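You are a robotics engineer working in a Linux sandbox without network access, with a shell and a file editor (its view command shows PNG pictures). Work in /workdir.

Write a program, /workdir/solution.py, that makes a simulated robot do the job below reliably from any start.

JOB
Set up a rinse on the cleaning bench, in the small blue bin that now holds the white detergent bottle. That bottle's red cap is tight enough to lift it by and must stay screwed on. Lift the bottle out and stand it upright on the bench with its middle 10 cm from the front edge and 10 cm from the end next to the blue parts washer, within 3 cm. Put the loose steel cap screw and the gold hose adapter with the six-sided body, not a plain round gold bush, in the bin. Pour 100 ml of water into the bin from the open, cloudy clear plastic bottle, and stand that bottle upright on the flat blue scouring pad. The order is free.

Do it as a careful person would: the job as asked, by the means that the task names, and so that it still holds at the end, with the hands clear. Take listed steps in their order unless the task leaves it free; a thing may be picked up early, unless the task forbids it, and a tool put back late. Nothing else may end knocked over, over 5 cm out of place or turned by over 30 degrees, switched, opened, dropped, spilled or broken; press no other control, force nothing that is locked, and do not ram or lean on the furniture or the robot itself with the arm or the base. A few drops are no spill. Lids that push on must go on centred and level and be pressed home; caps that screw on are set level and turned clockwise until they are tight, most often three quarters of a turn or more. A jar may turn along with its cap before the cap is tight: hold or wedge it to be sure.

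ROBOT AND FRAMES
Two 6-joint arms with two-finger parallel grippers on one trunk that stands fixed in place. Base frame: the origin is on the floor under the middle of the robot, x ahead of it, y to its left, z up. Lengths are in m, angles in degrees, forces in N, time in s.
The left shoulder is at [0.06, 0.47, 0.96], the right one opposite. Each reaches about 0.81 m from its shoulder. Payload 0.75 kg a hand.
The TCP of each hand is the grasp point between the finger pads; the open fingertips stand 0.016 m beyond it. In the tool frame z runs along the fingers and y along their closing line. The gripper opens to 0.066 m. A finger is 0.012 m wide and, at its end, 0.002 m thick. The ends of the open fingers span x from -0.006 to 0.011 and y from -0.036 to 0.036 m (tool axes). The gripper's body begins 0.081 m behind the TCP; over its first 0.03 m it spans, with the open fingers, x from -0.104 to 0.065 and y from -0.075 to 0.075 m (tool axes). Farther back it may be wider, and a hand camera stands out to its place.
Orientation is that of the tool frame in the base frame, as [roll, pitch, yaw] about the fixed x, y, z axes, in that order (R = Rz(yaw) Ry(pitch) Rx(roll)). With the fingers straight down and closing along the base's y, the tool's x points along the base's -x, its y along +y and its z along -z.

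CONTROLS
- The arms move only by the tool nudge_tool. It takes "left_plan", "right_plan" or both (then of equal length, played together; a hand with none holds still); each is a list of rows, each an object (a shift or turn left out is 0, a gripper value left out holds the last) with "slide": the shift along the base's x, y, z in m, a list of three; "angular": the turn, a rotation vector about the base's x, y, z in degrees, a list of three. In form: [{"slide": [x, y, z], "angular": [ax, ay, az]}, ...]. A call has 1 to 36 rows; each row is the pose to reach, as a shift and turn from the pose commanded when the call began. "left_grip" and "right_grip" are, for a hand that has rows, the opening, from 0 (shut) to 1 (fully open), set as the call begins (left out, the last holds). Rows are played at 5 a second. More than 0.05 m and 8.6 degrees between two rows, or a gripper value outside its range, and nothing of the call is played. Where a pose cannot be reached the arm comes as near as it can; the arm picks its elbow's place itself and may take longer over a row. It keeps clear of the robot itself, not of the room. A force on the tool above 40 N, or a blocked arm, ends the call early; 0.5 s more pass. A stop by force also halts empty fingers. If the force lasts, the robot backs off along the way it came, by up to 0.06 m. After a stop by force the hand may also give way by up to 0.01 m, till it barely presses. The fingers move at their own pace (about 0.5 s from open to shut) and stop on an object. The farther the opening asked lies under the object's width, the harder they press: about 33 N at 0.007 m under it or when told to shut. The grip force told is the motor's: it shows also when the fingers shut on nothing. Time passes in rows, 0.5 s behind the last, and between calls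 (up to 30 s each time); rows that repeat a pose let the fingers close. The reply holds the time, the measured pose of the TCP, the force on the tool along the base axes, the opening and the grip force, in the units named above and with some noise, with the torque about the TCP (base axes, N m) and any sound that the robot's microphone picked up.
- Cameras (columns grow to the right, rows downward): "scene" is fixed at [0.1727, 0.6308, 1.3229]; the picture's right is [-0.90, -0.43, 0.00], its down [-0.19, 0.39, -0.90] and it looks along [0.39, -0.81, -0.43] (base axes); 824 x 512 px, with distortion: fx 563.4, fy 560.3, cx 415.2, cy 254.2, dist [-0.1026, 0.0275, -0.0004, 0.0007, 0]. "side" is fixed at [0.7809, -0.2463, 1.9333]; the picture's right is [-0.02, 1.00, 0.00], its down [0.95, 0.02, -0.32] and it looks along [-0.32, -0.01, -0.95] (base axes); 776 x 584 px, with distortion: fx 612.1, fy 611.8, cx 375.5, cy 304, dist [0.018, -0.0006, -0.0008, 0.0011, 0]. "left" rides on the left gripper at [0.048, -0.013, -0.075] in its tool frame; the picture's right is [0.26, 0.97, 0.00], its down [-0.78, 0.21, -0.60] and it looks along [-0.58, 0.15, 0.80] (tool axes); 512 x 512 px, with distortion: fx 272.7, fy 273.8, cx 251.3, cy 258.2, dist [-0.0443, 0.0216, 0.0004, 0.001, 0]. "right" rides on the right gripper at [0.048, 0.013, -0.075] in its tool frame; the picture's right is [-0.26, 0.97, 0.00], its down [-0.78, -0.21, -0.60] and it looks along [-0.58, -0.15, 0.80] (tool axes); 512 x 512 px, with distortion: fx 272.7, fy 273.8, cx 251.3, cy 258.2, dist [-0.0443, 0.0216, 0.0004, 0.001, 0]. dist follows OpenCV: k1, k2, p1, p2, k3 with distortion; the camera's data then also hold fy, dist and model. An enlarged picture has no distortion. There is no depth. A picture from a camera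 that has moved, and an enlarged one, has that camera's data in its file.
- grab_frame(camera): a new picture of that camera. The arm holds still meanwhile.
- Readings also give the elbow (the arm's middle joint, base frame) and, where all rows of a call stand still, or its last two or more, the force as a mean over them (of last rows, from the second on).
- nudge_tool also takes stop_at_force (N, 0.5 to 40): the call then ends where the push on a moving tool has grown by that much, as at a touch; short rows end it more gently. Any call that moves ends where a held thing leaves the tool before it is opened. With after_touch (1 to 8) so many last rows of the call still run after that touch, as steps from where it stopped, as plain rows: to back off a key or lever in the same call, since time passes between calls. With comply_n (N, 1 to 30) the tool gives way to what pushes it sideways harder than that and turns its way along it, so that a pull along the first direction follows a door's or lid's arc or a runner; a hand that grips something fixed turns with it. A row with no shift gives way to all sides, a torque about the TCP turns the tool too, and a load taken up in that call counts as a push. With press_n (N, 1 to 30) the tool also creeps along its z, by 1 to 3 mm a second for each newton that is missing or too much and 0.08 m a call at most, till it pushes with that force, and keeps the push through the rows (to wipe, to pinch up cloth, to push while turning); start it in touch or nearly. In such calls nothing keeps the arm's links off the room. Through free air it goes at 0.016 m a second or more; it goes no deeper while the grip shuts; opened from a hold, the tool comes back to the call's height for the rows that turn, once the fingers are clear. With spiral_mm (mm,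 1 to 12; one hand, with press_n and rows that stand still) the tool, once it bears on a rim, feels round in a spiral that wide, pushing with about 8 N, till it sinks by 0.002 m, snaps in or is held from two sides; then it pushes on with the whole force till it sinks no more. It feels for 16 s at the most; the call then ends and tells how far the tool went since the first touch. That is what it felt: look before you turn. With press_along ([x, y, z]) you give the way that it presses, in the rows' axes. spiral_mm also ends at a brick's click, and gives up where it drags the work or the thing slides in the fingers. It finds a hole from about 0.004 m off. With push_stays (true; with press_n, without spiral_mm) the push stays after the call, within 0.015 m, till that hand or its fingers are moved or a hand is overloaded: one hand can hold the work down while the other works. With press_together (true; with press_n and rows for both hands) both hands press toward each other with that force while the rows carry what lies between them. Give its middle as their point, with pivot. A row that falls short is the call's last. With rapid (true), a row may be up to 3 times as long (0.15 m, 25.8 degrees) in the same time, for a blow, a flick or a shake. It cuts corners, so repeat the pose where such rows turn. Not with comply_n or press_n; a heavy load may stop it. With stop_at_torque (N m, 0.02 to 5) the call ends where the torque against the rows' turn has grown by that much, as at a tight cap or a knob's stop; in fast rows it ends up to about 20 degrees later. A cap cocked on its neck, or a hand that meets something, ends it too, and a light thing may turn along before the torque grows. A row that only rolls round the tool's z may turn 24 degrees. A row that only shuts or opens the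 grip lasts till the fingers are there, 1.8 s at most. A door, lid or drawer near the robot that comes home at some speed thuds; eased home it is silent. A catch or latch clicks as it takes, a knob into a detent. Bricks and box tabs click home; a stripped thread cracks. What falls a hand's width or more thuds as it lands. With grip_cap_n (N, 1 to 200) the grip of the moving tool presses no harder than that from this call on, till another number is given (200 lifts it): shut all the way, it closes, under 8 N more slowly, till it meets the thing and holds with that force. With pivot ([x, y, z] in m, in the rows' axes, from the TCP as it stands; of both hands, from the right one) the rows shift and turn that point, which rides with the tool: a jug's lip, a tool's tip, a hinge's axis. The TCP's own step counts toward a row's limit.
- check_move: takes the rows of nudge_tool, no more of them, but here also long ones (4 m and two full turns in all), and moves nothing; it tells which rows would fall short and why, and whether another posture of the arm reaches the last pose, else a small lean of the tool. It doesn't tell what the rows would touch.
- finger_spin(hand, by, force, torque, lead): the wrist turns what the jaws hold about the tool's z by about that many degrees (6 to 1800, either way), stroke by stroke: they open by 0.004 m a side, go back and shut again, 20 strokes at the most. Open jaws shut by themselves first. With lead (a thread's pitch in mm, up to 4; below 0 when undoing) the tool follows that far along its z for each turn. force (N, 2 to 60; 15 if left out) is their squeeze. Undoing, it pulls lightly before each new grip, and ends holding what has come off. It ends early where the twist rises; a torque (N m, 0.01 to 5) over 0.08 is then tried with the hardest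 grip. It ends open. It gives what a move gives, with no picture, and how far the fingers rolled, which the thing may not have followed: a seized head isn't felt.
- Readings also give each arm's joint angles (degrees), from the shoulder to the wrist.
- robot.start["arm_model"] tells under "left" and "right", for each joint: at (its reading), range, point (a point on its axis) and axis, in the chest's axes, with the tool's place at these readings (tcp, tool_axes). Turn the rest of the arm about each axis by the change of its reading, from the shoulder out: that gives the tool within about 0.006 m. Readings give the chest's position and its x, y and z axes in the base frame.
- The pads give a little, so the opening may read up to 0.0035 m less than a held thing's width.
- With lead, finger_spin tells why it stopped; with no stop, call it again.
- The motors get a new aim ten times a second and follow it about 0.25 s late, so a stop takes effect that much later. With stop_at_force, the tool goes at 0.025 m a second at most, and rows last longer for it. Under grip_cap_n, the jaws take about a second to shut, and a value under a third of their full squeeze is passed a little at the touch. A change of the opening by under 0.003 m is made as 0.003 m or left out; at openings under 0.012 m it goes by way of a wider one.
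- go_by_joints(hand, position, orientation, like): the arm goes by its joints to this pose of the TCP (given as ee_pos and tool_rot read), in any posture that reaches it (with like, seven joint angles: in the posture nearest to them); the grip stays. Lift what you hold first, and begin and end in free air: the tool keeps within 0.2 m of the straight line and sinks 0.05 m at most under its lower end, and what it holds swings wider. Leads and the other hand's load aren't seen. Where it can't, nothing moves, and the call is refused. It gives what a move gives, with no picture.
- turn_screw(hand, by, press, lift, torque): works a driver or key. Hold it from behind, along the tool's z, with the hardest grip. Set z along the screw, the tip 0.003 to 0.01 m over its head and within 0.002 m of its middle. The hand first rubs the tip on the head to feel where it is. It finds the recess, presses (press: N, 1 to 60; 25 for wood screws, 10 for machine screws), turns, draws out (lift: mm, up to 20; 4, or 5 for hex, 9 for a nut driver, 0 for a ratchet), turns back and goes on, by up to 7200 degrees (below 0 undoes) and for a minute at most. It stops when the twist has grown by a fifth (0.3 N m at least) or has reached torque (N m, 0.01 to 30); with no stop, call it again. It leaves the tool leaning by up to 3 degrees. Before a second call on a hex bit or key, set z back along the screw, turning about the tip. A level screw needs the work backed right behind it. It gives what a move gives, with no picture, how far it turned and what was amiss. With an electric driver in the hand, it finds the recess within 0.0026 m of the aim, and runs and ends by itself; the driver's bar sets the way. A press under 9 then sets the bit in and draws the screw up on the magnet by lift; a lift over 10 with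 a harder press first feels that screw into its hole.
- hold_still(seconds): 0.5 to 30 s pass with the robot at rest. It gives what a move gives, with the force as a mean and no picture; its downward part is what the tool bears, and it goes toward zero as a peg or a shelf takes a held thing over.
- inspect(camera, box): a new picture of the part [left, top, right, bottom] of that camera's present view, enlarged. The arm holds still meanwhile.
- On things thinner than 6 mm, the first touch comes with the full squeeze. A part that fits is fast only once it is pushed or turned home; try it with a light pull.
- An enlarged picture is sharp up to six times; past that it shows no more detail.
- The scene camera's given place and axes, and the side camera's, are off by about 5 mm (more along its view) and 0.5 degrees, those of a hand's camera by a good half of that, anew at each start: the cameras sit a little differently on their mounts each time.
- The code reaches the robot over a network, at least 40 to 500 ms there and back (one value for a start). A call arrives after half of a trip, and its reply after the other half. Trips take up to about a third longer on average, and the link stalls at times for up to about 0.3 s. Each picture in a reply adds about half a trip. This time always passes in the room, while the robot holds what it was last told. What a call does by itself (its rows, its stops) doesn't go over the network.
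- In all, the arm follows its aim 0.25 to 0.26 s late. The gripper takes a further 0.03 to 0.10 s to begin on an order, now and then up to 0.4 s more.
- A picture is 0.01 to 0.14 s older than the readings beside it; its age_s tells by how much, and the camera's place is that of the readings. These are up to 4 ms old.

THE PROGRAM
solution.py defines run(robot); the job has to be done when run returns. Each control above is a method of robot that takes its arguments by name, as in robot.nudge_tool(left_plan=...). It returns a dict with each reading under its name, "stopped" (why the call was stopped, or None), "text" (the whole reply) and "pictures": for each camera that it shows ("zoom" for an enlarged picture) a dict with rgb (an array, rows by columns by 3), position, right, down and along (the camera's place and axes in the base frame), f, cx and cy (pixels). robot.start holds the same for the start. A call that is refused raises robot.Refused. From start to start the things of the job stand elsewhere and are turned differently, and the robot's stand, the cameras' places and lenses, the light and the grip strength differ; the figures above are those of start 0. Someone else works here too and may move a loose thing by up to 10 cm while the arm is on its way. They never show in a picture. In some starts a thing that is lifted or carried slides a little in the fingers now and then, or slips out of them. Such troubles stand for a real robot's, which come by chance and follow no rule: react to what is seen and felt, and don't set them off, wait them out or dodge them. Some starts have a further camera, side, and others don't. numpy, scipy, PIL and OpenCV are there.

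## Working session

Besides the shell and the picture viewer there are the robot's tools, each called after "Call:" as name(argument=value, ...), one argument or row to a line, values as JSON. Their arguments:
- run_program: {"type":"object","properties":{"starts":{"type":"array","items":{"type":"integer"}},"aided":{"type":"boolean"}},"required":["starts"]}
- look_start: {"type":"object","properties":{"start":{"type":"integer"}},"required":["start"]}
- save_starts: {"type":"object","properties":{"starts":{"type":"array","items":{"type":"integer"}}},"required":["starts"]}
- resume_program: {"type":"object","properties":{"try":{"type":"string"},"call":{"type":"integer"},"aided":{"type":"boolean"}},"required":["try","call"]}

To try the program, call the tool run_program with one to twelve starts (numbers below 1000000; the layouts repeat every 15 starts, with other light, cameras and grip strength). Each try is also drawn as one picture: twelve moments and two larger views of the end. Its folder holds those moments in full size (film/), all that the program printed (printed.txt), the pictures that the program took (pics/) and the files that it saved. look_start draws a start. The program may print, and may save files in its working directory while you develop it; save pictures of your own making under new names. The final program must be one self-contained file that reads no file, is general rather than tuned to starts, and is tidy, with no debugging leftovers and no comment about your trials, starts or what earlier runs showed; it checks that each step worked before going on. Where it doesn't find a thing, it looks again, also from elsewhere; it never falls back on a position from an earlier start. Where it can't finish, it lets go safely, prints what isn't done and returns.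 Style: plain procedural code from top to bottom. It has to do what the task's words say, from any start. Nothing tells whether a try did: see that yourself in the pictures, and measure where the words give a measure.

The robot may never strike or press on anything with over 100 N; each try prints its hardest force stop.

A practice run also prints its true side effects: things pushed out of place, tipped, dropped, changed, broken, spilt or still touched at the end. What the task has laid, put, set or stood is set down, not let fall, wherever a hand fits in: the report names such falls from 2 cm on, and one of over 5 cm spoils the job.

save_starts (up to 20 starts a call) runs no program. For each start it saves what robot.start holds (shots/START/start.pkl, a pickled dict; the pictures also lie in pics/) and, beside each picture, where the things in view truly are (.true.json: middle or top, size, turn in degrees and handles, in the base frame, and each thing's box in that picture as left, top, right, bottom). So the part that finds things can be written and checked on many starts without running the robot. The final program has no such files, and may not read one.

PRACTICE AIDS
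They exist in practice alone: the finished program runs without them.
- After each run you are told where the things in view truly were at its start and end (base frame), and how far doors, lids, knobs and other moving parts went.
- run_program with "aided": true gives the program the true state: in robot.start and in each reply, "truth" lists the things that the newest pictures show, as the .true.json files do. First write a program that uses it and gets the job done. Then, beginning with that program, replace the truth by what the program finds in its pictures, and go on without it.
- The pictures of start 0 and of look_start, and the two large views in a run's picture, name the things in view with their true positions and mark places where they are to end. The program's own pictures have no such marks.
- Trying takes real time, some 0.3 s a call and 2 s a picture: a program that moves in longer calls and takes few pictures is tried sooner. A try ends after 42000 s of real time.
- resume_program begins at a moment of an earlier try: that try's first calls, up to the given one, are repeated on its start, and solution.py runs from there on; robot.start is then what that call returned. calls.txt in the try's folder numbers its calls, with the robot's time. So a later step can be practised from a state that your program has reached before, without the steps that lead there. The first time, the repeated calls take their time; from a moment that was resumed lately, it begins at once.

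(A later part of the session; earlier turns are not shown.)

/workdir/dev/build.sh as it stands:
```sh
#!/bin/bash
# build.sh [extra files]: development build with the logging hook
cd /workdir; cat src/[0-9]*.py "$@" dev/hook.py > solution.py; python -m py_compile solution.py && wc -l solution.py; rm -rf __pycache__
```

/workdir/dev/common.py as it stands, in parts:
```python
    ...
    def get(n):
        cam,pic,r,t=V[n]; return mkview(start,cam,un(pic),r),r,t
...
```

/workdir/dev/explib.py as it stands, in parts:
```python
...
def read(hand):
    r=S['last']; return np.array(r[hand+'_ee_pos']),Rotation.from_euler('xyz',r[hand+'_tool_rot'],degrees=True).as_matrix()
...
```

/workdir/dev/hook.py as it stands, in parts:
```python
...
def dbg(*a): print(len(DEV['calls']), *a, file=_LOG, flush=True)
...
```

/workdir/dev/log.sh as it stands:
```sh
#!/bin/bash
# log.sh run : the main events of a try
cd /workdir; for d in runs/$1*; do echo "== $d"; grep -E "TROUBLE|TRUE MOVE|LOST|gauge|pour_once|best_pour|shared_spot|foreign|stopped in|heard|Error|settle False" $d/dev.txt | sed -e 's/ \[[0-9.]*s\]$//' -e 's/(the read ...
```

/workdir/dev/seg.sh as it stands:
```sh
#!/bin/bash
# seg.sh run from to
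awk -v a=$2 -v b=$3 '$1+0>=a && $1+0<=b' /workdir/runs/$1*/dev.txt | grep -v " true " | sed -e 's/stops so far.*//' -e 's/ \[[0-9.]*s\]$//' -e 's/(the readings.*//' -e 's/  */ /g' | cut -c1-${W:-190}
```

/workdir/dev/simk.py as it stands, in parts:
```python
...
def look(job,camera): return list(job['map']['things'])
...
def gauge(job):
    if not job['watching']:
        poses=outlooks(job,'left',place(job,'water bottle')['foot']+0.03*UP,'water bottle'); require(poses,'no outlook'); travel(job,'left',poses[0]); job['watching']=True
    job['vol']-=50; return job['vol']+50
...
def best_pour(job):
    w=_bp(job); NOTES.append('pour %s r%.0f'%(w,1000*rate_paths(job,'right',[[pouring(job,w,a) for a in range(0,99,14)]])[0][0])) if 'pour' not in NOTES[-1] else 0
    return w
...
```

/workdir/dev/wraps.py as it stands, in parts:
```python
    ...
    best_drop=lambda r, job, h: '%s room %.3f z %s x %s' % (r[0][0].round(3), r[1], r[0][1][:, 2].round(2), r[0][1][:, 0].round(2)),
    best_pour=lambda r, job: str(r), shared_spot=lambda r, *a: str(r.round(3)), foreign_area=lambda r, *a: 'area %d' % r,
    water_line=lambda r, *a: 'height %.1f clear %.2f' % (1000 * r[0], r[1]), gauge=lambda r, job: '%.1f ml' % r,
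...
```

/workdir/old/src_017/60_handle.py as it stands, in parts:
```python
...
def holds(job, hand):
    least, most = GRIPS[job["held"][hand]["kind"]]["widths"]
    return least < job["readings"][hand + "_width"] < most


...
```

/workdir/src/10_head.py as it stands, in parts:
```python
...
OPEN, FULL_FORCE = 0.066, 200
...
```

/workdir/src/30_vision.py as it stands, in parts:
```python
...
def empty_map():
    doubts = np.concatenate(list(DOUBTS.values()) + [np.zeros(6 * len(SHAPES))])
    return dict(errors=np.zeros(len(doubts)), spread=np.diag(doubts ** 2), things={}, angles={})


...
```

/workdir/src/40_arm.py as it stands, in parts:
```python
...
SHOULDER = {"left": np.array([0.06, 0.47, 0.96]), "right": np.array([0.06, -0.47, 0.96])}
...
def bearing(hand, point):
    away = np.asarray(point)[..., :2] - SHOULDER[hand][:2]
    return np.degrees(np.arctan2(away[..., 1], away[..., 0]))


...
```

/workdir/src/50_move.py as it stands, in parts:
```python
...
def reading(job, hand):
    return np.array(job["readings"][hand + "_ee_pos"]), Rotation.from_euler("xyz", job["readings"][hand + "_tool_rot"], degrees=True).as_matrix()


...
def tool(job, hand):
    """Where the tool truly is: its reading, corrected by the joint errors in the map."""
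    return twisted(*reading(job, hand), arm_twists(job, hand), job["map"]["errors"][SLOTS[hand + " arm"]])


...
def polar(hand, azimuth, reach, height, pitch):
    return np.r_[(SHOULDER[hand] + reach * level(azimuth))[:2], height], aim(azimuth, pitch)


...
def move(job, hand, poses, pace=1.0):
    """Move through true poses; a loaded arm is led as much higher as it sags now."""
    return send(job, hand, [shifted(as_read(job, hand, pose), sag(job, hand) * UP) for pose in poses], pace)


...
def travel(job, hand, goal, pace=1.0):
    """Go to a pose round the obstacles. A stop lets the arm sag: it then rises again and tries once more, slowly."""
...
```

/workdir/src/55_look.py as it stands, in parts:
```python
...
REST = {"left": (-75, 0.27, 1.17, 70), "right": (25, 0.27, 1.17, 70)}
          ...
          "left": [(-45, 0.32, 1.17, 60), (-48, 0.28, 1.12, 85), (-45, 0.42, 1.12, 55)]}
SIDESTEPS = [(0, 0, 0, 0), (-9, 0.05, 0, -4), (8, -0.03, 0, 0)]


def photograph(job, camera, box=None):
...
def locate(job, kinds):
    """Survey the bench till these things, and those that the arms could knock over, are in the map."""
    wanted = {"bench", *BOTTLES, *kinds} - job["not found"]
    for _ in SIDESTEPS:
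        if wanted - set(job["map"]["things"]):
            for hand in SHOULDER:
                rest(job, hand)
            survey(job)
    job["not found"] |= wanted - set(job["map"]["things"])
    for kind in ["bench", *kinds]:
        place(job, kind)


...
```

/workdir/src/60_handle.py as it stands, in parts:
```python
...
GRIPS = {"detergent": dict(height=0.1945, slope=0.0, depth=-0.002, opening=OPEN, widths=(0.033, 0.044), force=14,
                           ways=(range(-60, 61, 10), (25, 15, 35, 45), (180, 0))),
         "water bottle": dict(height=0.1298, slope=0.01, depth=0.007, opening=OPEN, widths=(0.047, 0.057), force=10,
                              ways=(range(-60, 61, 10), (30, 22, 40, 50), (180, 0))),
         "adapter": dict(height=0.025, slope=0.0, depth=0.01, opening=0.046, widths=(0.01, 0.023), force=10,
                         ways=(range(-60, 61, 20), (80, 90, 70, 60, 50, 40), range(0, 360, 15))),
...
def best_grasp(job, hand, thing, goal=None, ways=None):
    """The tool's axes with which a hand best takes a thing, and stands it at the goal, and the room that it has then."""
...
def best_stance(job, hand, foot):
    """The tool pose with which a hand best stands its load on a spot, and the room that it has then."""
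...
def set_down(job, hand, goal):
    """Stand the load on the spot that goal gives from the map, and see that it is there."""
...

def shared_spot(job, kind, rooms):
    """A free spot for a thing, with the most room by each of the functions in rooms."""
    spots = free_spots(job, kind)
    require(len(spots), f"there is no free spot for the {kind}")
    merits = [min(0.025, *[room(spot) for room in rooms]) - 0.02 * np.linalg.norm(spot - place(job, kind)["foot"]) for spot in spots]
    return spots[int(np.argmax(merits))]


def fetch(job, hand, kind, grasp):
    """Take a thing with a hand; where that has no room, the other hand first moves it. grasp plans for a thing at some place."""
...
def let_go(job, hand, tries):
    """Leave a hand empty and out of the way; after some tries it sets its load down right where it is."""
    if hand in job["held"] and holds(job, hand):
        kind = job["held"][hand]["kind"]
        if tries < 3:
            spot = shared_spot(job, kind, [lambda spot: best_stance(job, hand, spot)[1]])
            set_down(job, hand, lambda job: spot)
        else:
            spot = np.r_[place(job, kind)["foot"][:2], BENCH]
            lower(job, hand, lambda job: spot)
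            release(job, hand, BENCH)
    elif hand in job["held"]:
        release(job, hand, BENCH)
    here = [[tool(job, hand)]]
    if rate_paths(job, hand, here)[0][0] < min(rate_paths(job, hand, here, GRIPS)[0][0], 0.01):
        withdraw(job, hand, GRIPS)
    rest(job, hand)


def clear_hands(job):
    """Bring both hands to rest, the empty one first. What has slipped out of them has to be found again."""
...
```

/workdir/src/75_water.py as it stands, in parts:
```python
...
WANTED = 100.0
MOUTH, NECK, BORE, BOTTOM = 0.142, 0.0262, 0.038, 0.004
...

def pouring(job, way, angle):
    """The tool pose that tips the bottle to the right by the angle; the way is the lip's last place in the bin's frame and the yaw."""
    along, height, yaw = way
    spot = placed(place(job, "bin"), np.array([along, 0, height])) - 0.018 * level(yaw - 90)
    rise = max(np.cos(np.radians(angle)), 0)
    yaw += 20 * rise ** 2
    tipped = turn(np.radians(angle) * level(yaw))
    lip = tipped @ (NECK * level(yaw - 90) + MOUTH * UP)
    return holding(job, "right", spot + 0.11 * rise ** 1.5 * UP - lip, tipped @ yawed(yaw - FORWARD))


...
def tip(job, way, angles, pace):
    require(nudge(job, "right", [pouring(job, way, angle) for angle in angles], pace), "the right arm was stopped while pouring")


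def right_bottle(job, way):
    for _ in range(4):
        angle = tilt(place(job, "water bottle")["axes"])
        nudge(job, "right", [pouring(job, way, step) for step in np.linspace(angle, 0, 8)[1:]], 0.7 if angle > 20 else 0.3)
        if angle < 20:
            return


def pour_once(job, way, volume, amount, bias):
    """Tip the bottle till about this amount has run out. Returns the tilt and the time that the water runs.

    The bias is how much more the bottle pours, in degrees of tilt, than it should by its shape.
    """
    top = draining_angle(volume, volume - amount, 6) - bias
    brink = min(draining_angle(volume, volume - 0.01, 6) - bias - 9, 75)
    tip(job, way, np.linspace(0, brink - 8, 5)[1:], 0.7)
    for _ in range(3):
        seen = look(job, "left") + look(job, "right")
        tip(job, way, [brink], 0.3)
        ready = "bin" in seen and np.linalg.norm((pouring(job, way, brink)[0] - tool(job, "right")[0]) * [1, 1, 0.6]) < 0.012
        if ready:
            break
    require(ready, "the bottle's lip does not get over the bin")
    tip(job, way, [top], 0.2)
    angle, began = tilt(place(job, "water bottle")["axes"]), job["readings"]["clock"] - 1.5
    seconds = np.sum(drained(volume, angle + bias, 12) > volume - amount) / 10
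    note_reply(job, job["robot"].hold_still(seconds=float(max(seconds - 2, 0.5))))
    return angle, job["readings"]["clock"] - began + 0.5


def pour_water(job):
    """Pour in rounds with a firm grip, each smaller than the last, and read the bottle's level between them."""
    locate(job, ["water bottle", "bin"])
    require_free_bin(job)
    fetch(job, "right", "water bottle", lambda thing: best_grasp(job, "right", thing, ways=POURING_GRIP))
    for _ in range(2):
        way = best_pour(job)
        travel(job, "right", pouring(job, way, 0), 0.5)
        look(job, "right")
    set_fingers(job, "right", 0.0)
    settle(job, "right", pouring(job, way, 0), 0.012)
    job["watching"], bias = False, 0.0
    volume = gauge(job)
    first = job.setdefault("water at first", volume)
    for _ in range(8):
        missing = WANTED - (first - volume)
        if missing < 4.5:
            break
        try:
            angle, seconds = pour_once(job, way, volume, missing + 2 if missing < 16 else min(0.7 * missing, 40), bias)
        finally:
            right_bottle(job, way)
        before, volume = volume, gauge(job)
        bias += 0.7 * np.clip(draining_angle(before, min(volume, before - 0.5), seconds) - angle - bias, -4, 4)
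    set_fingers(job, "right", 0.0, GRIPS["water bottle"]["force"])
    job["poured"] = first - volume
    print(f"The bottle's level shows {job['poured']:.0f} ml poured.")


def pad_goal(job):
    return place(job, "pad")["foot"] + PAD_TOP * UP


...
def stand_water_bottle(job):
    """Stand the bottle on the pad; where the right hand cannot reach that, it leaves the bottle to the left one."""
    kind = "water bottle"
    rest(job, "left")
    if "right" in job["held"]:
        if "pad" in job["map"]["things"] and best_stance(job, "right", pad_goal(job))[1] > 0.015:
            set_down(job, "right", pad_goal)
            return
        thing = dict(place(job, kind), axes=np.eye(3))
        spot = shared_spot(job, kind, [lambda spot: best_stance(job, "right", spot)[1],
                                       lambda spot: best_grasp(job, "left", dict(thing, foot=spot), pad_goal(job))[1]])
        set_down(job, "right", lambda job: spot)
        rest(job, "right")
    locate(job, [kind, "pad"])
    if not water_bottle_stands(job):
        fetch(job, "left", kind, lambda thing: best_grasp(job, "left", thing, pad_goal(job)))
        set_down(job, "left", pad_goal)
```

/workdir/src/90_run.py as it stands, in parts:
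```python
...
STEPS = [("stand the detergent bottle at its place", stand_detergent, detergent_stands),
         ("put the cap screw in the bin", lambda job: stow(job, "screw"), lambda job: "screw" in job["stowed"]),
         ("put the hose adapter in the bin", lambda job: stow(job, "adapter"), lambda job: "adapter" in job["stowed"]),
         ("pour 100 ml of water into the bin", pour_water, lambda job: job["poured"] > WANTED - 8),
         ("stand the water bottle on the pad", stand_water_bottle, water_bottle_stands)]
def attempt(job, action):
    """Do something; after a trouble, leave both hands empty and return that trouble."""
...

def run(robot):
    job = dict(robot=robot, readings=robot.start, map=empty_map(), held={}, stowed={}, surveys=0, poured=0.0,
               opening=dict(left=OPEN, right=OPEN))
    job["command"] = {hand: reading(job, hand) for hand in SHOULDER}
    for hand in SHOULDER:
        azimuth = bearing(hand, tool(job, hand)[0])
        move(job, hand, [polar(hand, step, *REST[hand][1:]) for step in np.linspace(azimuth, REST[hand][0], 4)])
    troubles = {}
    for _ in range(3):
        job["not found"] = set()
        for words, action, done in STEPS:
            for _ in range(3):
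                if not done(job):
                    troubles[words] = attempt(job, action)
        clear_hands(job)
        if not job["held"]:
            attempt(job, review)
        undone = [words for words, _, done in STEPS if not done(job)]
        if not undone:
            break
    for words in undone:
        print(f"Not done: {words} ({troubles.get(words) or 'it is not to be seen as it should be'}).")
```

View /workdir/runs/028_start110/film.png

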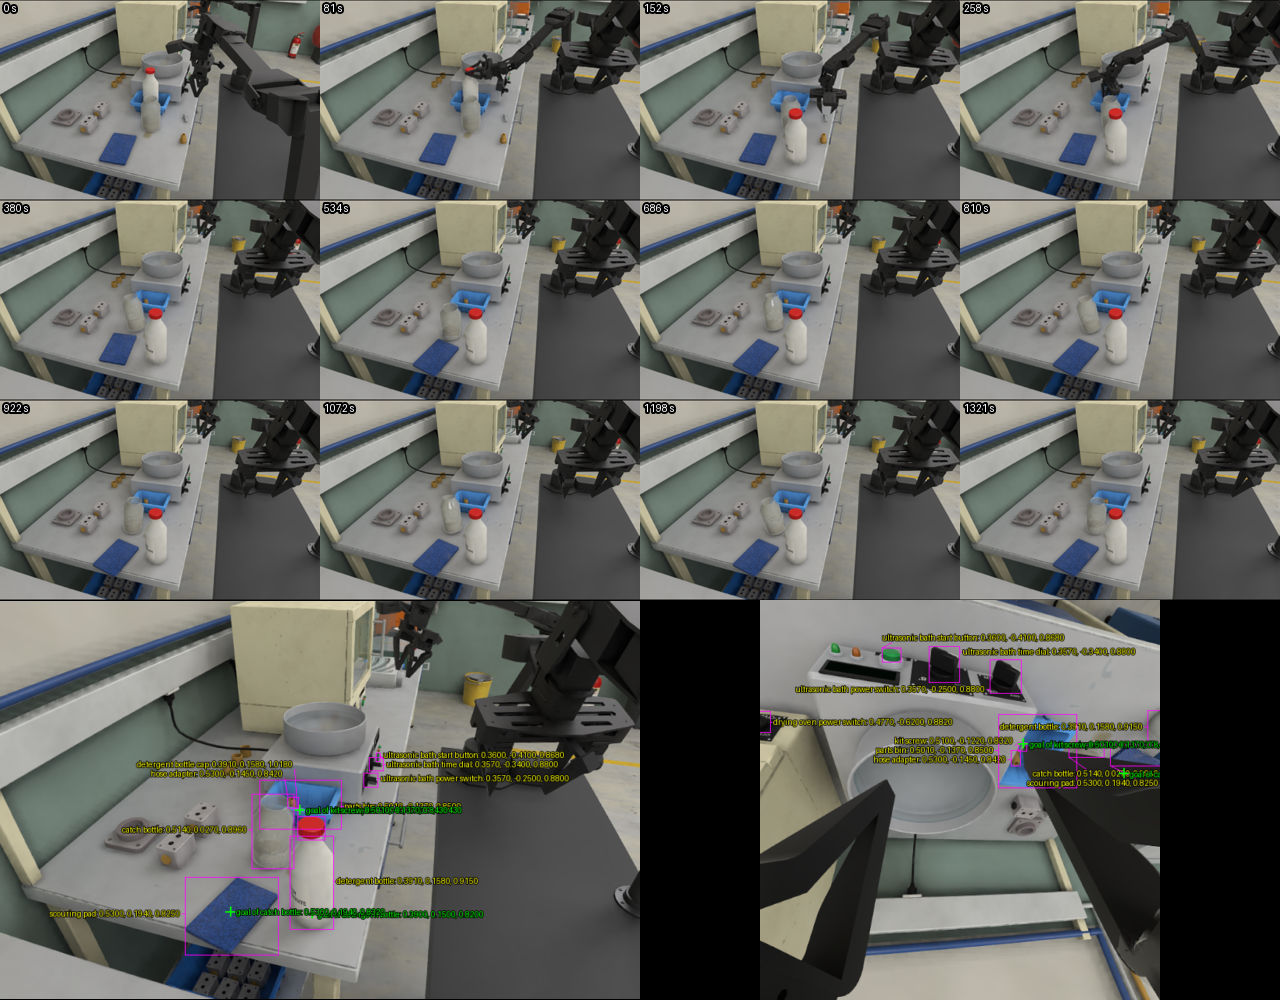

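```bash
cd /workdir; python - <<'EOF'
import re
def sub(path, old, new):
    s = open(path).read(); assert s.count(old) == 1, (path, old, s.count(old)); open(path, 'w').write(s.replace(old, new))

sub('src/75_water.py', '''def pouring(job, way, angle):''', '''def require_neck(job, hand):
    """The neck is short: a bottle that has slid down in the fingers must be set down and taken anew. Each time a little more is borne."""
    load = job["held"][hand]
    height = ([0.003, 0, GRIPS["water bottle"]["depth"]] - load["foot"]) @ load["axes"][:, 2]
    if height > MOUTH + 0.0015 * (1 + job["slides"]):
        job["slides"] += 1
        raise RuntimeError("the water bottle has slid in the fingers")


def pouring(job, way, angle):''')
sub('src/75_water.py', '''    tip(job, way, np.linspace(0, brink - 8, 5)[1:], 0.7)
    for _ in range(3):
        seen = look(job, "left") + look(job, "right")
''', '''    look(job, "right")
    require_neck(job, "right")
    tip(job, way, np.linspace(0, brink - 8, 5)[1:], 0.7)
    for _ in range(3):
        seen = look(job, "left") + look(job, "right")
        require_neck(job, "right")
''')
sub('src/75_water.py', '''    for _ in range(2):
        way = best_pour(job)
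        travel(job, "right", pouring(job, way, 0), 0.5)
        look(job, "right")
''', '''    require_neck(job, "right")
    for _ in range(2):
        way = best_pour(job)
        travel(job, "right", pouring(job, way, 0), 0.5)
        look(job, "right")
        require_neck(job, "right")
''')
sub('src/75_water.py', '''        before, volume = volume, gauge(job)
''', '''        before, volume = volume, gauge(job)
        job["poured"] = first - volume
''')
sub('src/75_water.py', '''    first = job.setdefault("water at first", volume)
    for _ in range(8):
        missing = WANTED - (first - volume)
''', '''    first = job.setdefault("water at first", volume)
    job["poured"] = first - volume
    for _ in range(8):
        missing = WANTED - job["poured"]
''')
sub('src/75_water.py', '''    job["poured"] = first - volume
    print(''', '''    print(''')
sub('src/75_water.py', '''        fetch(job, "left", kind, lambda thing: best_grasp(job, "left", thing, pad_goal(job)))
''', '''        fetch(job, "left", kind, lambda thing: best_grasp(job, "left", thing, pad_goal(job)))
        require_neck(job, "left")
''')
sub('src/60_handle.py', '''    """A free spot for a thing, with the most room by each of the functions in rooms."""''', '''    """A free spot near a thing, with room by each of the functions in rooms."""''')
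sub('src/60_handle.py', '''min(0.025, *[room(spot) for room in rooms]) - 0.02 * np''', '''min(0.02, *[room(spot) for room in rooms]) - 0.05 * np''')
sub('src/55_look.py', '''        if wanted - set(job["map"]["things"]):
''', '''        if wanted - set(job["map"]["things"]) and job["surveys"] < MOST_SURVEYS:
''')
sub('src/55_look.py', '''SIDESTEPS = [(0, 0, 0, 0), (-9, 0.05, 0, -4), (8, -0.03, 0, 0)]
''', '''SIDESTEPS = [(0, 0, 0, 0), (-9, 0.05, 0, -4), (8, -0.03, 0, 0)]
MOST_SURVEYS = 9
''')
s = open('src/90_run.py').read()
i = s.index('def run(robot):')
open('src/90_run.py', 'w').write(s[:i] + '''def run(robot):
    job = dict(robot=robot, readings=robot.start, map=empty_map(), held={}, stowed={}, missing=set(), surveys=0, slides=0,
               poured=0.0, opening=dict(left=OPEN, right=OPEN))
    job["command"] = {hand: reading(job, hand) for hand in SHOULDER}
    for hand in SHOULDER:
        azimuth = bearing(hand, tool(job, hand)[0])
        move(job, hand, [polar(hand, step, *REST[hand][1:]) for step in np.linspace(azimuth, REST[hand][0], 4)])
    troubles = {}
    for _ in range(3):
        for words, action, done in STEPS:
            for _ in range(5):
                if not done(job):
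                    troubles[words] = attempt(job, action)
                    if done(job):
                        job["missing"].clear()  # what was hidden may be in view now
        clear_hands(job)
        if not job["held"] and not job["missing"]:
            attempt(job, review)
        undone = [words for words, _, done in STEPS if not done(job)]
        if not undone:
            break
    for words in undone:
        print(f"Not done: {words} ({troubles.get(words) or 'it is not to be seen as it should be'}).")
''')
s = open('src/55_look.py').read(); open('src/55_look.py', 'w').write(s.replace('job["not found"]', 'job["missing"]'))
EOF
grep -n "not found" -r src dev/simk.py dev/common.py; cat dev/simk.py; cat dev/simall.sh
```

```text
# kinematic dry run of the planner on the true layouts: simk.py start [start...] [v] [jK]
exec(open('/workdir/dev/common.py').read())
VERB='v' in sys.argv
WID={'detergent':0.0372,'water bottle':0.0555,'adapter':0.02,'screw':0.011}
class Refused(Exception): pass
class Fake:
    Refused=Refused
    def __init__(s,start): s.start=start; s.r={k:v for k,v in start.items() if k!='pictures'}; s.log=[]; s.n=0; s.job=None; s.rows=0
    def nudge_tool(s,**kw):
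        h='left' if 'left_plan' in kw else 'right'; job=s.job; p,R=rtool(s.r,h); rows=kw[h+'_plan']; s.n+=1; s.rows+=len(rows)
        P=np.array([p+r['slide'] for r in rows]); A=np.array([turn(np.radians(r['angular']))@R for r in rows])
        PP=np.vstack([p[None],P]); AA=np.vstack([R[None],A])
        assert np.linalg.norm(np.diff(PP,axis=0),axis=1).max()<0.05 and Rotation.from_matrix(AA[1:]@AA[:-1].transpose(0,2,1)).magnitude().max()<np.radians(8.6) and len(rows)<=36
        if job and job['map']['things']:
            ign=[k for k,t in job['map']['things'].items() if k in GRIPS and np.linalg.norm(PP-t['foot']-UP*GRIPS[k]['height'],axis=1).min()<0.05]
            m,rad=arm_balls(job,h,P,A,job['opening'][h]); g=(gaps(m,obstacles(job,h,ign))-rad).min()
            q=postures(h,P,A)[2]; st=[f.name for f in __import__('traceback').extract_stack() if f.filename=='sol']
            s.log.append((g,stretch(h,P,A).max(),np.abs(np.diff(postures(h,PP,AA)[2],axis=0)).max(),h,job['held'].get(h,{}).get('kind'),'>'.join(st[2:-1]),P[-1].round(2)))
        s.r=dict(s.r,stopped=None,clock=s.r['clock']+0.2*len(rows)+0.8)
        s.r[h+'_ee_pos']=P[-1]; s.r[h+'_tool_rot']=Rotation.from_matrix(A[-1]).as_euler('xyz',degrees=True)
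        s.r[h+'_joint angles']=postures(h,P[-1:],A[-1:])[2][0]*np.resize([1 if h=='right' else -1,1],7)
        if h+'_grip' in kw: s.r[h+'_width']=kw[h+'_grip']*OPEN or WID[s.kind]; s.r[h+'_finger_force']=10
        return s.r
    def hold_still(s,seconds): return s.r
def look(job,camera): return list(job['map']['things'])
def survey(job):
    for k,t in TRUTH.items():
        if k not in job['stowed'] and k not in job['map']['things']: job['map']=suppose(job['map'],k,t['foot'],t['axes'],[0.002,0.001,0.1,1])
    job['robot'].job=job; job['surveys']+=1; job['vol']=190
def review(job): pass
def foreign_area(*a): return 500
def gauge(job):
    if not job['watching']:
        poses=outlooks(job,'left',place(job,'water bottle')['foot']+0.03*UP,'water bottle'); require(poses,'no outlook'); travel(job,'left',poses[0]); job['watching']=True
    job['vol']-=50; return job['vol']+50
_take=take
def take(job,hand,kind,grasp):
    job['robot'].kind=kind; NOTES.append('%s:%s%s p%.0f r%.0f'%(hand[0],kind[:3],'-UNDER' if kind in BOTTLES and grasp[0][2,0]<0 else '',np.degrees(np.arcsin(-grasp[0][2,2]*0.99999)),1000*grasp[1])); return _take(job,hand,kind,grasp)
_ss=shared_spot
def shared_spot(*a):
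    r=_ss(*a); NOTES.append('spot(%.0f,%.0f)'%(100*r[0],100*r[1])); return r
_req=require
def require(c,t):
    if not c: NOTES.append('TROUBLE '+t)
    _req(c,t)
_route=route
def route(job,hand,start,goal,ignore=()):
    r=_route(job,hand,start,goal)
    if VERB and r[1]<0.005: print_('   route',hand,'%.3f'%r[1],why(job,hand,[start]+r[0],ignore),'\n      start',why(job,hand,[start],ignore),'\n      goal ',why(job,hand,[goal],ignore))
    return r
_bs=best_stance
def best_stance(job,hand,foot):
    r=_bs(job,hand,foot)
    if VERB and r[1]<0.005 and sys._getframe(1).f_code.co_name=='set_down': print_('   stance',hand,'%.3f'%r[1],why(job,hand,[shifted(r[0],0.05*UP),r[0],backed(r[0],0.09)]))
    return r
_bd=best_drop
def best_drop(job,hand):
    r=_bd(job,hand); NOTES.append('drop p%.0f t%.0f r%.0f'%(np.degrees(np.arcsin(-r[0][1][2,2]*0.99999)),tilt(r[0][1]@job['held'][hand]['ground']),1000*r[1])) if 'drop' not in NOTES[-1] else 0
    if VERB and r[1]<0.005: print_('   drop',why(job,hand,[backed(r[0],0.1),r[0]]))
    return r
_bp=best_pour
def best_pour(job):
    w=_bp(job); NOTES.append('pour %s r%.0f'%(w,1000*rate_paths(job,'right',[[pouring(job,w,a) for a in range(0,99,14)]])[0][0])) if 'pour' not in NOTES[-1] else 0
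    return w
def why(job,hand,path,ignore=()):
    points,axes=trace(hand,path,0.02,8) if len(path)>1 else (path[0][0][None],path[0][1][None])
    middles, radii = arm_balls(job, hand, points, axes, job["opening"][hand])
    g=gaps(middles, obstacles(job, hand, ignore)) - radii
    _, wrists, joints = postures(hand, points, axes)
    k=np.unravel_index(g.argmin(),g.shape)
    return 'gap %.3f (pose %d/%d ball %d) q6 %.0f..%.0f q5 %.0f..%.0f q7 %.0f..%.0f reach %.3f'%(g.min(),k[0],len(g),k[1],joints[:,5].min(),joints[:,5].max(),joints[:,4].min(),joints[:,4].max(),joints[:,6].min(),joints[:,6].max(),stretch(hand,points,axes).max())
def jiggle(T,seed):
    rng=np.random.default_rng(seed); k=rng.choice(['adapter','screw','water bottle','pad','bin'])
    for _ in range(200):
        d=level(rng.uniform(0,360))*rng.uniform(0.04,0.1); t=dict(T[k],foot=T[k]['foot']+d); loc=t['foot']-T['bench']['foot']
        B=[b for o in T.values() if o['kind']!=k and not(k=='bin' and o['kind']=='detergent') for b in blocks(o)]+[block([-0.075,-0.05,0],[0.075,0.05,0.02],o['foot'],o['axes']) for o in T.values() if o['kind'] in('bin','pad') and o['kind']!=k]
        pts=placed(t,np.vstack([p for p,_ in SHAPES[k]['solids']])); pts[:,2]=BENCH+0.01; l=pts-T['bench']['foot']
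        if gaps(pts,B).min()>0.01 and l[:,0].min()>0.005 and l[:,1].max()<-0.005 and l[:,0].max()<(0.46 if k=='pad' else 0.35) and np.linalg.norm(pts[:,:2]-T['bench']['foot'][:2]-[0.1,-0.1],axis=1).min()>0.045:
            T[k]=t
            if k=='bin': T['detergent']=dict(T['detergent'],foot=T['detergent']['foot']+d)
            return '%s->(%.0f,%.0f)'%(k,*(t['foot'][:2]*100))
J=[int(a[1:]) for a in sys.argv[1:] if a[0]=='j']
for i in [int(a) for a in sys.argv[1:] if a.isdigit()]:
    s,TRUTH=shot(i); NOTES=[jiggle(TRUTH,100*J[0]+i) or ''] if J else []; R=Fake(s); t0=time.time()
    if 'top' in sys.argv: ax,rise=stances('adapter',True)[3+(7*i)%18]; TRUTH['adapter']=dict(TRUTH['adapter'],axes=ax,foot=TRUTH['adapter']['foot']+rise*UP-0.01*ax[:,2]*[1,1,0])
    out=[]; print_=print; print=lambda *a: out.append(a[0]); run(R); print=print_
    L=R.log; g=min(L,key=lambda e:e[0]); st=max(L,key=lambda e:e[1]); dq=max(L,key=lambda e:e[2])
    print(i,' '.join(NOTES),[o for o in out if 'poured' not in o] or '','| calls',R.n,'t %.0f cpu %.0f'%(R.r['clock'],time.time()-t0))
    print('    gap %.0f %s %s | stretch %.3f %s %s | dq %.0f %s'%(1000*g[0],g[3][0],g[5][-40:],st[1],st[3][0],st[5][-40:],dq[2],dq[5][-30:]),flush=True)
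    if 'vv' in sys.argv:
        for e in L: print('      %.0f %.3f %.0f'%(1000*e[0],e[1],e[2]),*e[3:])
#!/bin/bash
cd /workdir; (python dev/simk.py 1 2 3 4 5 6 7 "$@" > /tmp/a.txt 2>&1 &  python dev/simk.py 8 9 10 11 12 13 14 0 "$@" > /tmp/b.txt 2>&1; wait); cat /tmp/a.txt /tmp/b.txt | cut -c1-${W:-260} | awk '!s[$0]++'
```

```bash
cd /workdir; python - <<'EOF'
s=open('dev/simk.py').read()
s=s.replace("def look(job,camera): return list(job['map']['things'])","""def look(job,camera):
    load=job['held'].get(camera)
    if 'slide' in sys.argv and load and load['kind']=='water bottle' and not job['slides'] and sys._getframe(1).f_code.co_name=='pour_water':
        load['foot']=load['foot']-0.008*load['axes'][:,2]; NOTES.append('SLIDE')
    return list(job['map']['things'])""")
open('dev/simk.py','w').write(s)
EOF
cat dev/common.py | head -20; timeout 570 dev/simall.sh slide
```

```text
import os
os.environ['OMP_NUM_THREADS']=os.environ['OPENBLAS_NUM_THREADS']='1'
import glob,pickle,json,sys,time
src=''.join(open(f).read() for f in sorted(glob.glob('/workdir/src/[0-9]*.py')))
exec(compile(src,'sol','exec'))
np.set_printoptions(precision=4,suppress=True,linewidth=170)
NAMES={'detergent':'detergent bottle','water bottle':'catch bottle','bin':'parts bin','pad':'scouring pad','adapter':'hose adapter','screw':'kit screw'}
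def truth_things(lst):
    T={t['name']:t for t in lst}; out={}
    for k,n in NAMES.items():
        if n in T: out[k]=dict(kind=k,foot=np.r_[T[n]['centre'][:2],T[n]['foot_top_z'][0]],axes=yawed(T[n]['yaw']+(90 if k=='bin' else 0)))
    if 'cleaning bench top' in T:
        t=T['cleaning bench top']['top']; out['bench']=dict(kind='bench',foot=np.array([t[0]-0.17,t[1]+0.2,BENCH]),axes=np.eye(3))
    return out
def shot(i):
    s=pickle.load(open(f'/workdir/shots/{i}/start.pkl','rb')); lst=[]
    for f in glob.glob(f'/workdir/shots/{i}/pics/*.true.json'): lst+=json.load(open(f))['things']
    return s,truth_things(lst)
def loadrun(run):
    D=pickle.load(open(f'/workdir/runs/{run}/log.pkl','rb')); L=D['log']
1 r:det p15 r9 r:scr p70 r9 drop p50 t34 r4 r:ada p70 r38 drop p60 t16 r4 spot(49,4) l:wat-UNDER p30 r17 r:wat p22 r34 pour (0.025, 0.12, 6) r9 SLIDE spot(52,4) r:wat p22 r26 pour (0.025, 0.12, 6) r9 spot(43,4) l:wat p22 r10  | calls 163 t 456 cpu 54
    gap 5 r <lambda>>stow>touch_down>nudge | stretch 0.585 r <lambda>>stow>release>withdraw>nudge | dq 11 pour_water>right_bottle>nudge
2 l:det p25 r25 r:scr p80 r35 drop p70 t22 r11 r:ada p50 r16 drop p70 t20 r14 r:wat p22 r29 pour (0.0, 0.12, 12) r25 SLIDE spot(35,9) r:wat p22 r45 pour (0.0, 0.12, 12) r25 spot(35,9) l:wat-UNDER p30 r42  | calls 134 t 326 cpu 31
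    gap 11 r <lambda>>stow>touch_down>nudge | stretch 0.572 r <lambda>>stow>release>withdraw>nudge | dq 13 pour_water>right_bottle>nudge
3 r:det p15 r16 r:scr p70 r26 drop p80 t10 r13 r:ada p50 r31 drop p60 t20 r15 r:wat p22 r44 pour (0.0, 0.13, 0) r32 SLIDE spot(44,4) r:wat p22 r42 pour (0.0, 0.13, 0) r32 spot(35,4) l:wat-UNDER p30 r37  | calls 132 t 300 cpu 34
    gap 12 r stand_detergent>take>nudge | stretch 0.565 r <lambda>>stow>release>withdraw>nudge | dq 11 pour_water>right_bottle>nudge
4 l:det p15 r18 r:scr p80 r23 drop p70 t17 r12 r:ada p40 r29 drop p60 t27 r16 r:wat p22 r33 pour (0.0, 0.12, 0) r21 SLIDE spot(47,9) r:wat p22 r23 pour (0.0, 0.12, 0) r21 spot(35,9) l:wat-UNDER p30 r42  | calls 136 t 338 cpu 35
    gap 12 l stand_detergent>take>nudge | stretch 0.552 r <lambda>>stow>release>withdraw>nudge | dq 11 er_bottle>set_down>travel>move
5 r:det p15 r16 r:scr p90 r38 drop p70 t20 r9 r:ada p60 r44 drop p80 t22 r11 r:wat p22 r50 pour (0.0, 0.12, -18) r21 SLIDE spot(47,1) r:wat p22 r42 pour (0.0, 0.12, -18) r21 spot(56,1) l:wat p30 r17  | calls 133 t 325 cpu 35
    gap 8 r <lambda>>stow>touch_down>nudge | stretch 0.545 r stand_detergent>set_down>travel>move | dq 8 pour_water>right_bottle>nudge
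6 r:det p15 r30 r:scr p90 r27 drop p80 t10 r17 r:ada p80 r44 drop p90 t10 r12 r:wat p22 r41 pour (0.0, 0.13, -12) r35 SLIDE spot(50,-4) r:wat p22 r39 pour (0.0, 0.13, -12) r35 spot(56,-1) l:wat p30 r14  | calls 134 t 306 cpu 38
    gap 12 r <lambda>>stow>release | stretch 0.553 r <lambda>>stow>travel>move | dq 9 pour_water>right_bottle>nudge
7 r:det p15 r16 r:scr p80 r40 drop p80 t18 r16 r:ada p40 r32 drop p60 t27 r17 r:wat p22 r31 pour (0.0, 0.13, 6) r35 SLIDE spot(35,4) r:wat p22 r57 pour (0.0, 0.13, 6) r35 spot(35,4) l:wat-UNDER p30 r28  | calls 134 t 301 cpu 28
    gap 12 r stand_detergent>take>nudge | stretch 0.557 r <lambda>>stow>release>withdraw>nudge | dq 11 pour_water>right_bottle>nudge
8 r:det p15 r16 r:scr p70 r18 drop p70 t24 r15 r:ada p60 r50 drop p60 t15 r14 r:wat p22 r31 pour (0.0, 0.12, 6) r25 SLIDE spot(47,8) r:wat p22 r20 pour (0.0, 0.12, 6) r25 spot(35,4) l:wat p40 r36  | calls 135 t 339 cpu 36
    gap 12 r stand_detergent>take>nudge | stretch 0.561 r <lambda>>stow>release>withdraw>nudge | dq 14 pour_water>right_bottle>nudge
9 l:det p25 r26 r:scr p70 r42 drop p80 t10 r8 r:ada p50 r33 drop p60 t20 r16 r:wat p22 r30 pour (0.0, 0.12, 12) r25 SLIDE spot(35,9) r:wat p22 r45 pour (0.0, 0.12, 12) r25 spot(35,9) l:wat-UNDER p30 r42  | calls 134 t 326 cpu 30
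    gap 10 r <lambda>>stow>release>withdraw>nudge | stretch 0.575 r <lambda>>stow>release>withdraw>nudge | dq 13 pour_water>right_bottle>nudge
10 l:det p15 r16 r:scr p80 r30 drop p70 t11 r3 r:ada p70 r43 drop p80 t12 r9 r:wat p22 r28 pour (0.0, 0.12, -6) r17 SLIDE spot(50,6) r:wat p22 r20 pour (0.0, 0.12, -6) r17 spot(50,6) l:wat-UNDER p30 r30  | calls 137 t 350 cpu 39
    gap 2 r <lambda>>stow>touch_down>nudge | stretch 0.575 r <lambda>>stow>travel>move | dq 12 er_bottle>set_down>travel>move
11 r:det p15 r30 r:scr p80 r40 drop p80 t5 r17 r:ada p60 r44 drop p90 t30 r14 r:wat p22 r21 pour (0.0, 0.13, -12) r35 SLIDE spot(47,-4) r:wat p22 r44 pour (0.0, 0.13, -12) r35 spot(35,-1) l:wat-UNDER p22 r28  | calls 134 t 307 cpu 35
    gap 12 r stand_detergent>take>nudge | stretch 0.551 r <lambda>>stow>travel>move | dq 12 er_bottle>set_down>travel>move
12 r:det p15 r30 r:scr p90 r45 drop p70 t20 r14 r:ada p80 r37 drop p80 t19 r11 r:wat p22 r39 pour (0.0, 0.13, 0) r33 SLIDE spot(47,3) r:wat p22 r18 pour (0.0, 0.13, 0) r33 spot(35,-1) l:wat p30 r22  | calls 136 t 338 cpu 36
    gap 11 l stand_water_bottle>set_down>travel>move | stretch 0.559 r <lambda>>stow>release>withdraw>nudge | dq 13 pour_water>right_bottle>nudge
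13 r:det p15 r30 r:scr p60 r18 drop p80 t20 r17 r:ada p70 r44 drop p90 t20 r13 r:wat p22 r44 pour (0.0, 0.13, -12) r35 SLIDE spot(50,-4) r:wat p22 r39 pour (0.0, 0.13, -12) r35 spot(50,-4) l:wat-UNDER p40 r11  | calls 133 t 301 cpu 37
    gap 12 r stand_detergent>take>nudge | stretch 0.559 l stand_water_bottle>fetch>take>nudge | dq 9 pour_water>right_bottle>nudge
14 r:det p15 r16 r:scr p80 r16 drop p70 t17 r12 r:ada p70 r44 drop p80 t29 r12 r:wat p22 r44 pour (0.0, 0.12, -6) r25 SLIDE spot(44,4) r:wat p22 r42 pour (0.0, 0.12, -6) r25 spot(35,4) l:wat-UNDER p22 r27  | calls 132 t 314 cpu 33
    gap 12 r <lambda>>stow>touch_down>nudge | stretch 0.548 r <lambda>>stow>travel>move | dq 12 er_bottle>set_down>travel>move
0 r:det p15 r20 r:scr p90 r18 drop p80 t10 r11 r:ada p70 r38 drop p70 t10 r13 r:wat p22 r45 pour (0.0, 0.13, 0) r34 SLIDE spot(55,-1) r:wat p22 r28 pour (0.0, 0.13, 0) r34 spot(40,-1) l:wat-UNDER p22 r39  | calls 132 t 306 cpu 34
    gap 11 r <lambda>>stow>release | stretch 0.567 r <lambda>>stow>release>withdraw>nudge | dq 14 pour_water>right_bottle>nudge
```

```bash
cd /workdir; python - <<'EOF'
def sub(path, old, new):
    s = open(path).read(); assert s.count(old) == 1, (path, old, s.count(old)); open(path, 'w').write(s.replace(old, new))
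sub('src/60_handle.py', '''def shared_spot(job, kind, rooms):
    """A free spot near a thing, with room by each of the functions in rooms."""''', '''def shared_spot(job, kind, rooms, thrift=0.02):
    """A free spot for a thing, with the most room by each of the functions in rooms; thrift is what the way there counts against it."""''')
sub('src/60_handle.py', '''min(0.02, *[room(spot) for room in rooms]) - 0.05 * np''', '''min(0.025, *[room(spot) for room in rooms]) - thrift * np''')
sub('src/60_handle.py', '''[lambda spot: best_stance(job, hand, spot)[1]])
            set_down(job, hand, lambda job: spot)''', '''[lambda spot: best_stance(job, hand, spot)[1]], 0.1)
            set_down(job, hand, lambda job: spot)''')
s = open('dev/wraps.py').read()
if 'require_neck' not in s:
    s += '''
_neck = require_neck
def require_neck(job, hand):
    load = job["held"][hand]; loc = ([0.003, 0, 0.007] - load["foot"]) @ load["axes"]
    dbg('neck', hand, 'h %.1f' % (1000 * loc[2]), 'slides', job['slides']); _neck(job, hand)
'''
    s = s.replace("shared_spot=lambda r, *a: str", "shared_spot=lambda r, *a, **k: str")
    open('dev/wraps.py', 'w').write(s)
open('dev/dry.py', 'w').write('''
def pour_once(job, way, volume, amount, bias):
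    look(job, "right"); require_neck(job, "right")
    tip(job, way, np.linspace(0, 50, 5)[1:], 0.7); look(job, "left"); look(job, "right"); require_neck(job, "right")
    job["dry"] = job.get("dry", 0) + 1
    if job["dry"] > 1: right_bottle(job, way); look(job, "right"); require_neck(job, "right"); raise SystemExit("dry run ends")
    return 50.0, 1.0
_clear = clear_hands
def clear_hands(job):
    if any(not holds(job, h) for h in job["held"]): raise SystemExit("lost")
    _clear(job)
''')
EOF
sed -i 's/gauge|pour_once/gauge|neck|pour_once/' dev/log.sh
echo "028_start113 145" > dev/resume.txt; dev/build.sh dev/dry.py dev/wraps.py
```

```text
1731 solution.py
```

Call:
resume_program(
  try="028_start113",
  call=145,
)

```text
start 113: the program crashed; ended at 417 s after 33 calls; force stops 0; side effects: catch bottle is still touched; picture: runs/031_start113/film.png
truly, at the start (base frame, m): detergent bottle middle [0.53, -0.08, 0.918], turned 90.0 degrees; cleaning bench top top [0.46, 0.05, 0.82], turned -90.0 degrees; hose adapter middle [0.339, 0.021, 0.839], turned 4.0 degrees; parts bin middle [0.53, -0.08, 0.85], turned 90.0 degrees; kit screw middle [0.404, -0.021, 0.829], turned -54.0 degrees; catch bottle middle [0.49, 0.05, 0.891], turned 90.0 degrees; scouring pad middle [0.602, 0.192, 0.825], turned -98.0 degrees; drying oven door middle [0.48, -0.773, 1.09], turned to 0.0 degrees (shut 0.0, open 105.0); drying oven time dial middle [0.477, -0.72, 0.882], turned to -0.0 degrees (shut 0.0, open 120.0); drying oven power switch middle [0.477, -0.62, 0.882], turned to -0.0 degrees (shut 0.0, open 90.0); drying oven start button middle [0.479, -0.855, 0.868], slid to -0.0 (shut 0.0, open 0.004); detergent bottle cap middle [0.53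, -0.08, 1.021], turned 90.0 degrees; ultrasonic bath time dial middle [0.357, -0.34, 0.88], turned to -0.0 degrees (shut 0.0, open 120.0); ultrasonic bath power switch middle [0.357, -0.25, 0.88], turned to -0.0 degrees (shut 0.0, open 90.0)
truly, at the end (base frame, m): detergent bottle middle [0.39, 0.15, 0.915], turned 109.0 degrees; cleaning bench top top [0.46, 0.05, 0.82], turned -90.0 degrees; hose adapter middle [0.567, -0.084, 0.842], turned 11.0 degrees; parts bin middle [0.53, -0.08, 0.85], turned 90.0 degrees; kit screw middle [0.525, -0.071, 0.832], turned 44.0 degrees; catch bottle middle [0.528, -0.037, 0.981], turned 57.0 degrees; scouring pad middle [0.602, 0.192, 0.825], turned -98.0 degrees; detergent bottle cap middle [0.39, 0.15, 1.018], turned 109.0 degrees; oily valve block middle [0.74, 0.026, 0.845], turned -95.0 degrees; ultrasonic bath power switch middle [0.357, -0.25, 0.88], turned to -0.0 degrees (shut 0.0, open 90.0); oily valve block middle [0.741, 0.136, 0.845], turned -94.0 degrees; ultrasonic bath time dial middle [0.357, -0.34, 0.88], turned to -0.0 degrees (shut 0.0, open 120.0); oily bush middle [0.771, -0.291, 0.835], turned -93.0 degrees; oily bearing cover middle [0.88, 0.1, 0.836], turned -90.0 degrees; cleaning bench clean rag drawer middle [0.448, -0.3, 0.696], slid to -0.0 (shut 0.0, open 0.336)
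truly, parts that move: drying oven door turns from 0 (shut) to 105 (open) degrees: 0 at the start, 0 to 0 on the way, 0 at the end; drying oven time dial turns from 0 (shut) to 120 (open) degrees: -0 at the start, -0 to -0 on the way, -0 at the end; drying oven power switch turns from 0 (shut) to 90 (open) degrees: -0 at the start, -0 to -0 on the way, -0 at the end; drying oven start button slides from 0 (shut) to 4 (open) mm: -0 at the start, -0 to -0 on the way, -0 at the end; ultrasonic bath time dial turns from 0 (shut) to 120 (open) degrees: -0 at the start, -0 to -0 on the way, -0 at the end; ultrasonic bath power switch turns from 0 (shut) to 90 (open) degrees: -0 at the start, -0 to -0 on the way, -0 at the end; cleaning bench clean rag drawer slides from 0 (shut) to 336 (open) mm: -0 at the start, -0 to -0 on the way, -0 at the end; ultrasonic bath start button slides from 0 (shut) to 4 (open) mm: -0 at the start, -0 to -0 on the way, -0 at the end
trouble: the fingers do not get to the detergent
dry run ends
```

```bash
cd /workdir; rm -f dev/resume.txt; r=$(ls -t runs | head -1); W=170 dev/seg.sh $r 146 400 | grep -vE "route|search" | cut -c1-150 | grep -vE "track (left|scene)" | head -90
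```

```text
146 track right bin(535,-81,1|-0|t0) wat(496,49,1|0|t0) sup [11, 59] strain -9 MISSED ['pad']
146 settle True err [-0. 1.1 0.4] [0. 0.1 0.2]
147 r nudge 3 {'right_grip': 0.0, 'grip_cap_n': 200} t347 W192 [0.4951 0.0475 0.9586] q [ 56 38 78 -100 22 -73] F [-1. -3. 2.] w 0.0544 33.0 
148 r nudge 3 {'right_grip': 0.0, 'grip_cap_n': 10} t348 W195 [0.4952 0.0476 0.9586] q [ 56 38 78 -100 22 -73] F [-2. -4. 3.] w 0.0546 10.4 
149 r nudge 8 t350 W201 [0.4949 0.0501 0.98 ] q [ 56 36 74 -78 22 -97] F [ 3. 3. -12.] w 0.0546 10.1 
150 r nudge 6 t352 W205 [0.4957 0.0515 1.0177] q [ 56 34 71 -64 24 -111] F [ 2. 2. -10.] w 0.0546 11.4 
151 track right bin(535,-81,1|-0|t0) wat(498,54,63|35|t1) sup [12, 43] strain -6
151 neck right h 137.9 slides 0
151 best_pour (0.0, 0.12, 6)
152 r nudge 25 t361 W230 [ 0.5178 -0.037 1.0592] q [ 57 33 64 -62 56 -106] F [-1. -2. -9.] w 0.0546 10.8 
153 track right bin(535,-81,1|-0|t0) wat(515,-39,104|5|t4) sup [9, 45] strain -9
153 neck right h 136.9 slides 0
153 best_pour (0.0, 0.12, 6)
154 r nudge 3 t365 W242 [ 0.5186 -0.0394 1.0524] q [ 57 33 65 -64 55 -103] F [ 9. 16. 0.] w 0.0546 9.9 
155 track right bin(535,-81,1|-0|t0) wat(517,-40,96|5|t3) sup [10, 47] strain -10
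155 neck right h 138.0 slides 0
156 r nudge 3 {'right_grip': 0.0, 'grip_cap_n': 200} t368 W251 [ 0.5187 -0.0397 1.0525] q [ 57 32 65 -64 55 -103] F [ 3. 4. -5.] w 0.0544 32.4 
157 r nudge 3 t370 W253 [ 0.5196 -0.0411 1.0494] q [ 57 32 68 -68 55 -96] F [ 8. 12. 1.] w 0.0544 32.5 
157 settle True err [1.7 1.7 4.1] [ 0.2 0. -0.5]
158 r hold_ 0 t372 W259 [ 0.519 -0.0416 1.0481] q [ 57 32 68 -69 55 -96] F [ 6. 10. -1.] w 0.0544 32.0 
159 l nudge 19 t377 W273 [0.4549 0.2602 1.0868] q [ 8 3 96 55 70 -86] F [-15. 2. -4.] w 0.066 0.0 
161 water_line height 44.0 clear 2.09
161 gauge 181.5 ml
162 track right bin(535,-81,1|-0|t0) wat(522,-36,89|4|t1) sup [10, 32] strain -3
162 neck right h 138.0 slides 0
163 r nudge 25 t385 W297 [ 0.5258 -0.0453 1.0028] q [ 51 30 75 -51 38 -63] F [14. 20. -5.] w 0.0544 32.1 
165 track right det(395,150,0|49|t0) bin(535,-80,1|-0|t0) wat(501,58,93|-2|t48) sup [16, 13, 42] strain 7
165 neck right h 137.3 slides 0
165 pour_once from 181.5 want 40.0 bias 0.00 -> tilt 50.00 for 1.0 s
166 r nudge 23 t391 W317 [ 0.5186 -0.0464 1.071 ] q [ 56 28 71 -68 50 -96] F [-1. -5. -0.] w 0.0544 32.3 
167 r nudge 11 t394 W323 [ 0.5192 -0.045 1.0414] q [ 57 32 69 -69 54 -96] F [ -8. -13. -2.] w 0.0544 32.1 
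168 r hold_ 0 t396 W329 [ 0.5192 -0.0447 1.0413] q [ 57 32 69 -69 54 -96] F [ -7. -10. -2.] w 0.0544 32.8 
170 water_line height 44.1 clear 2.10
170 gauge 181.9 ml
171 track right bin(535,-80,1|-0|t0) wat(521,-41,83|5|t1) sup [11, 29] strain -5
171 neck right h 137.9 slides 0
172 r nudge 26 t404 W350 [ 0.5273 -0.0446 0.9921] q [ 51 31 74 -49 39 -65] F [12. 18. -4.] w 0.0544 32.3 
174 track right bin(535,-80,1|-0|t0) wat(500,55,79|-2|t47) sup [14, 42] strain 4
174 neck right h 137.5 slides 0
175 r nudge 23 t410 W387 [ 0.5183 -0.0451 1.0677] q [ 56 29 70 -67 51 -96] F [-4. -9. -2.] w 0.0542 31.3 
176 r nudge 9 t413 W393 [ 0.5186 -0.0441 1.0435] q [ 57 32 68 -68 55 -96] F [-11. -18. -4.] w 0.0542 31.7 
177 track right bin(535,-80,1|-0|t0) wat(513,-40,86|4|t2) sup [10, 31] strain -6
177 neck right h 138.2 slides 0
178 r nudge 6 t417 W403 [ 0.522 -0.0401 1.049 ] q [ 57 33 68 -71 54 -94] F [-3. -4. 0.] w 0.0542 31.9 
```

```bash
cd /workdir; cp solution.py old/solution_031_dev.py; echo '{"force": 10, "shift": [0.001, -0.002], "rounds": 3}' > dev/expcfg.json; cp dev/exp3.py solution.py
```

```text
(no output)
```

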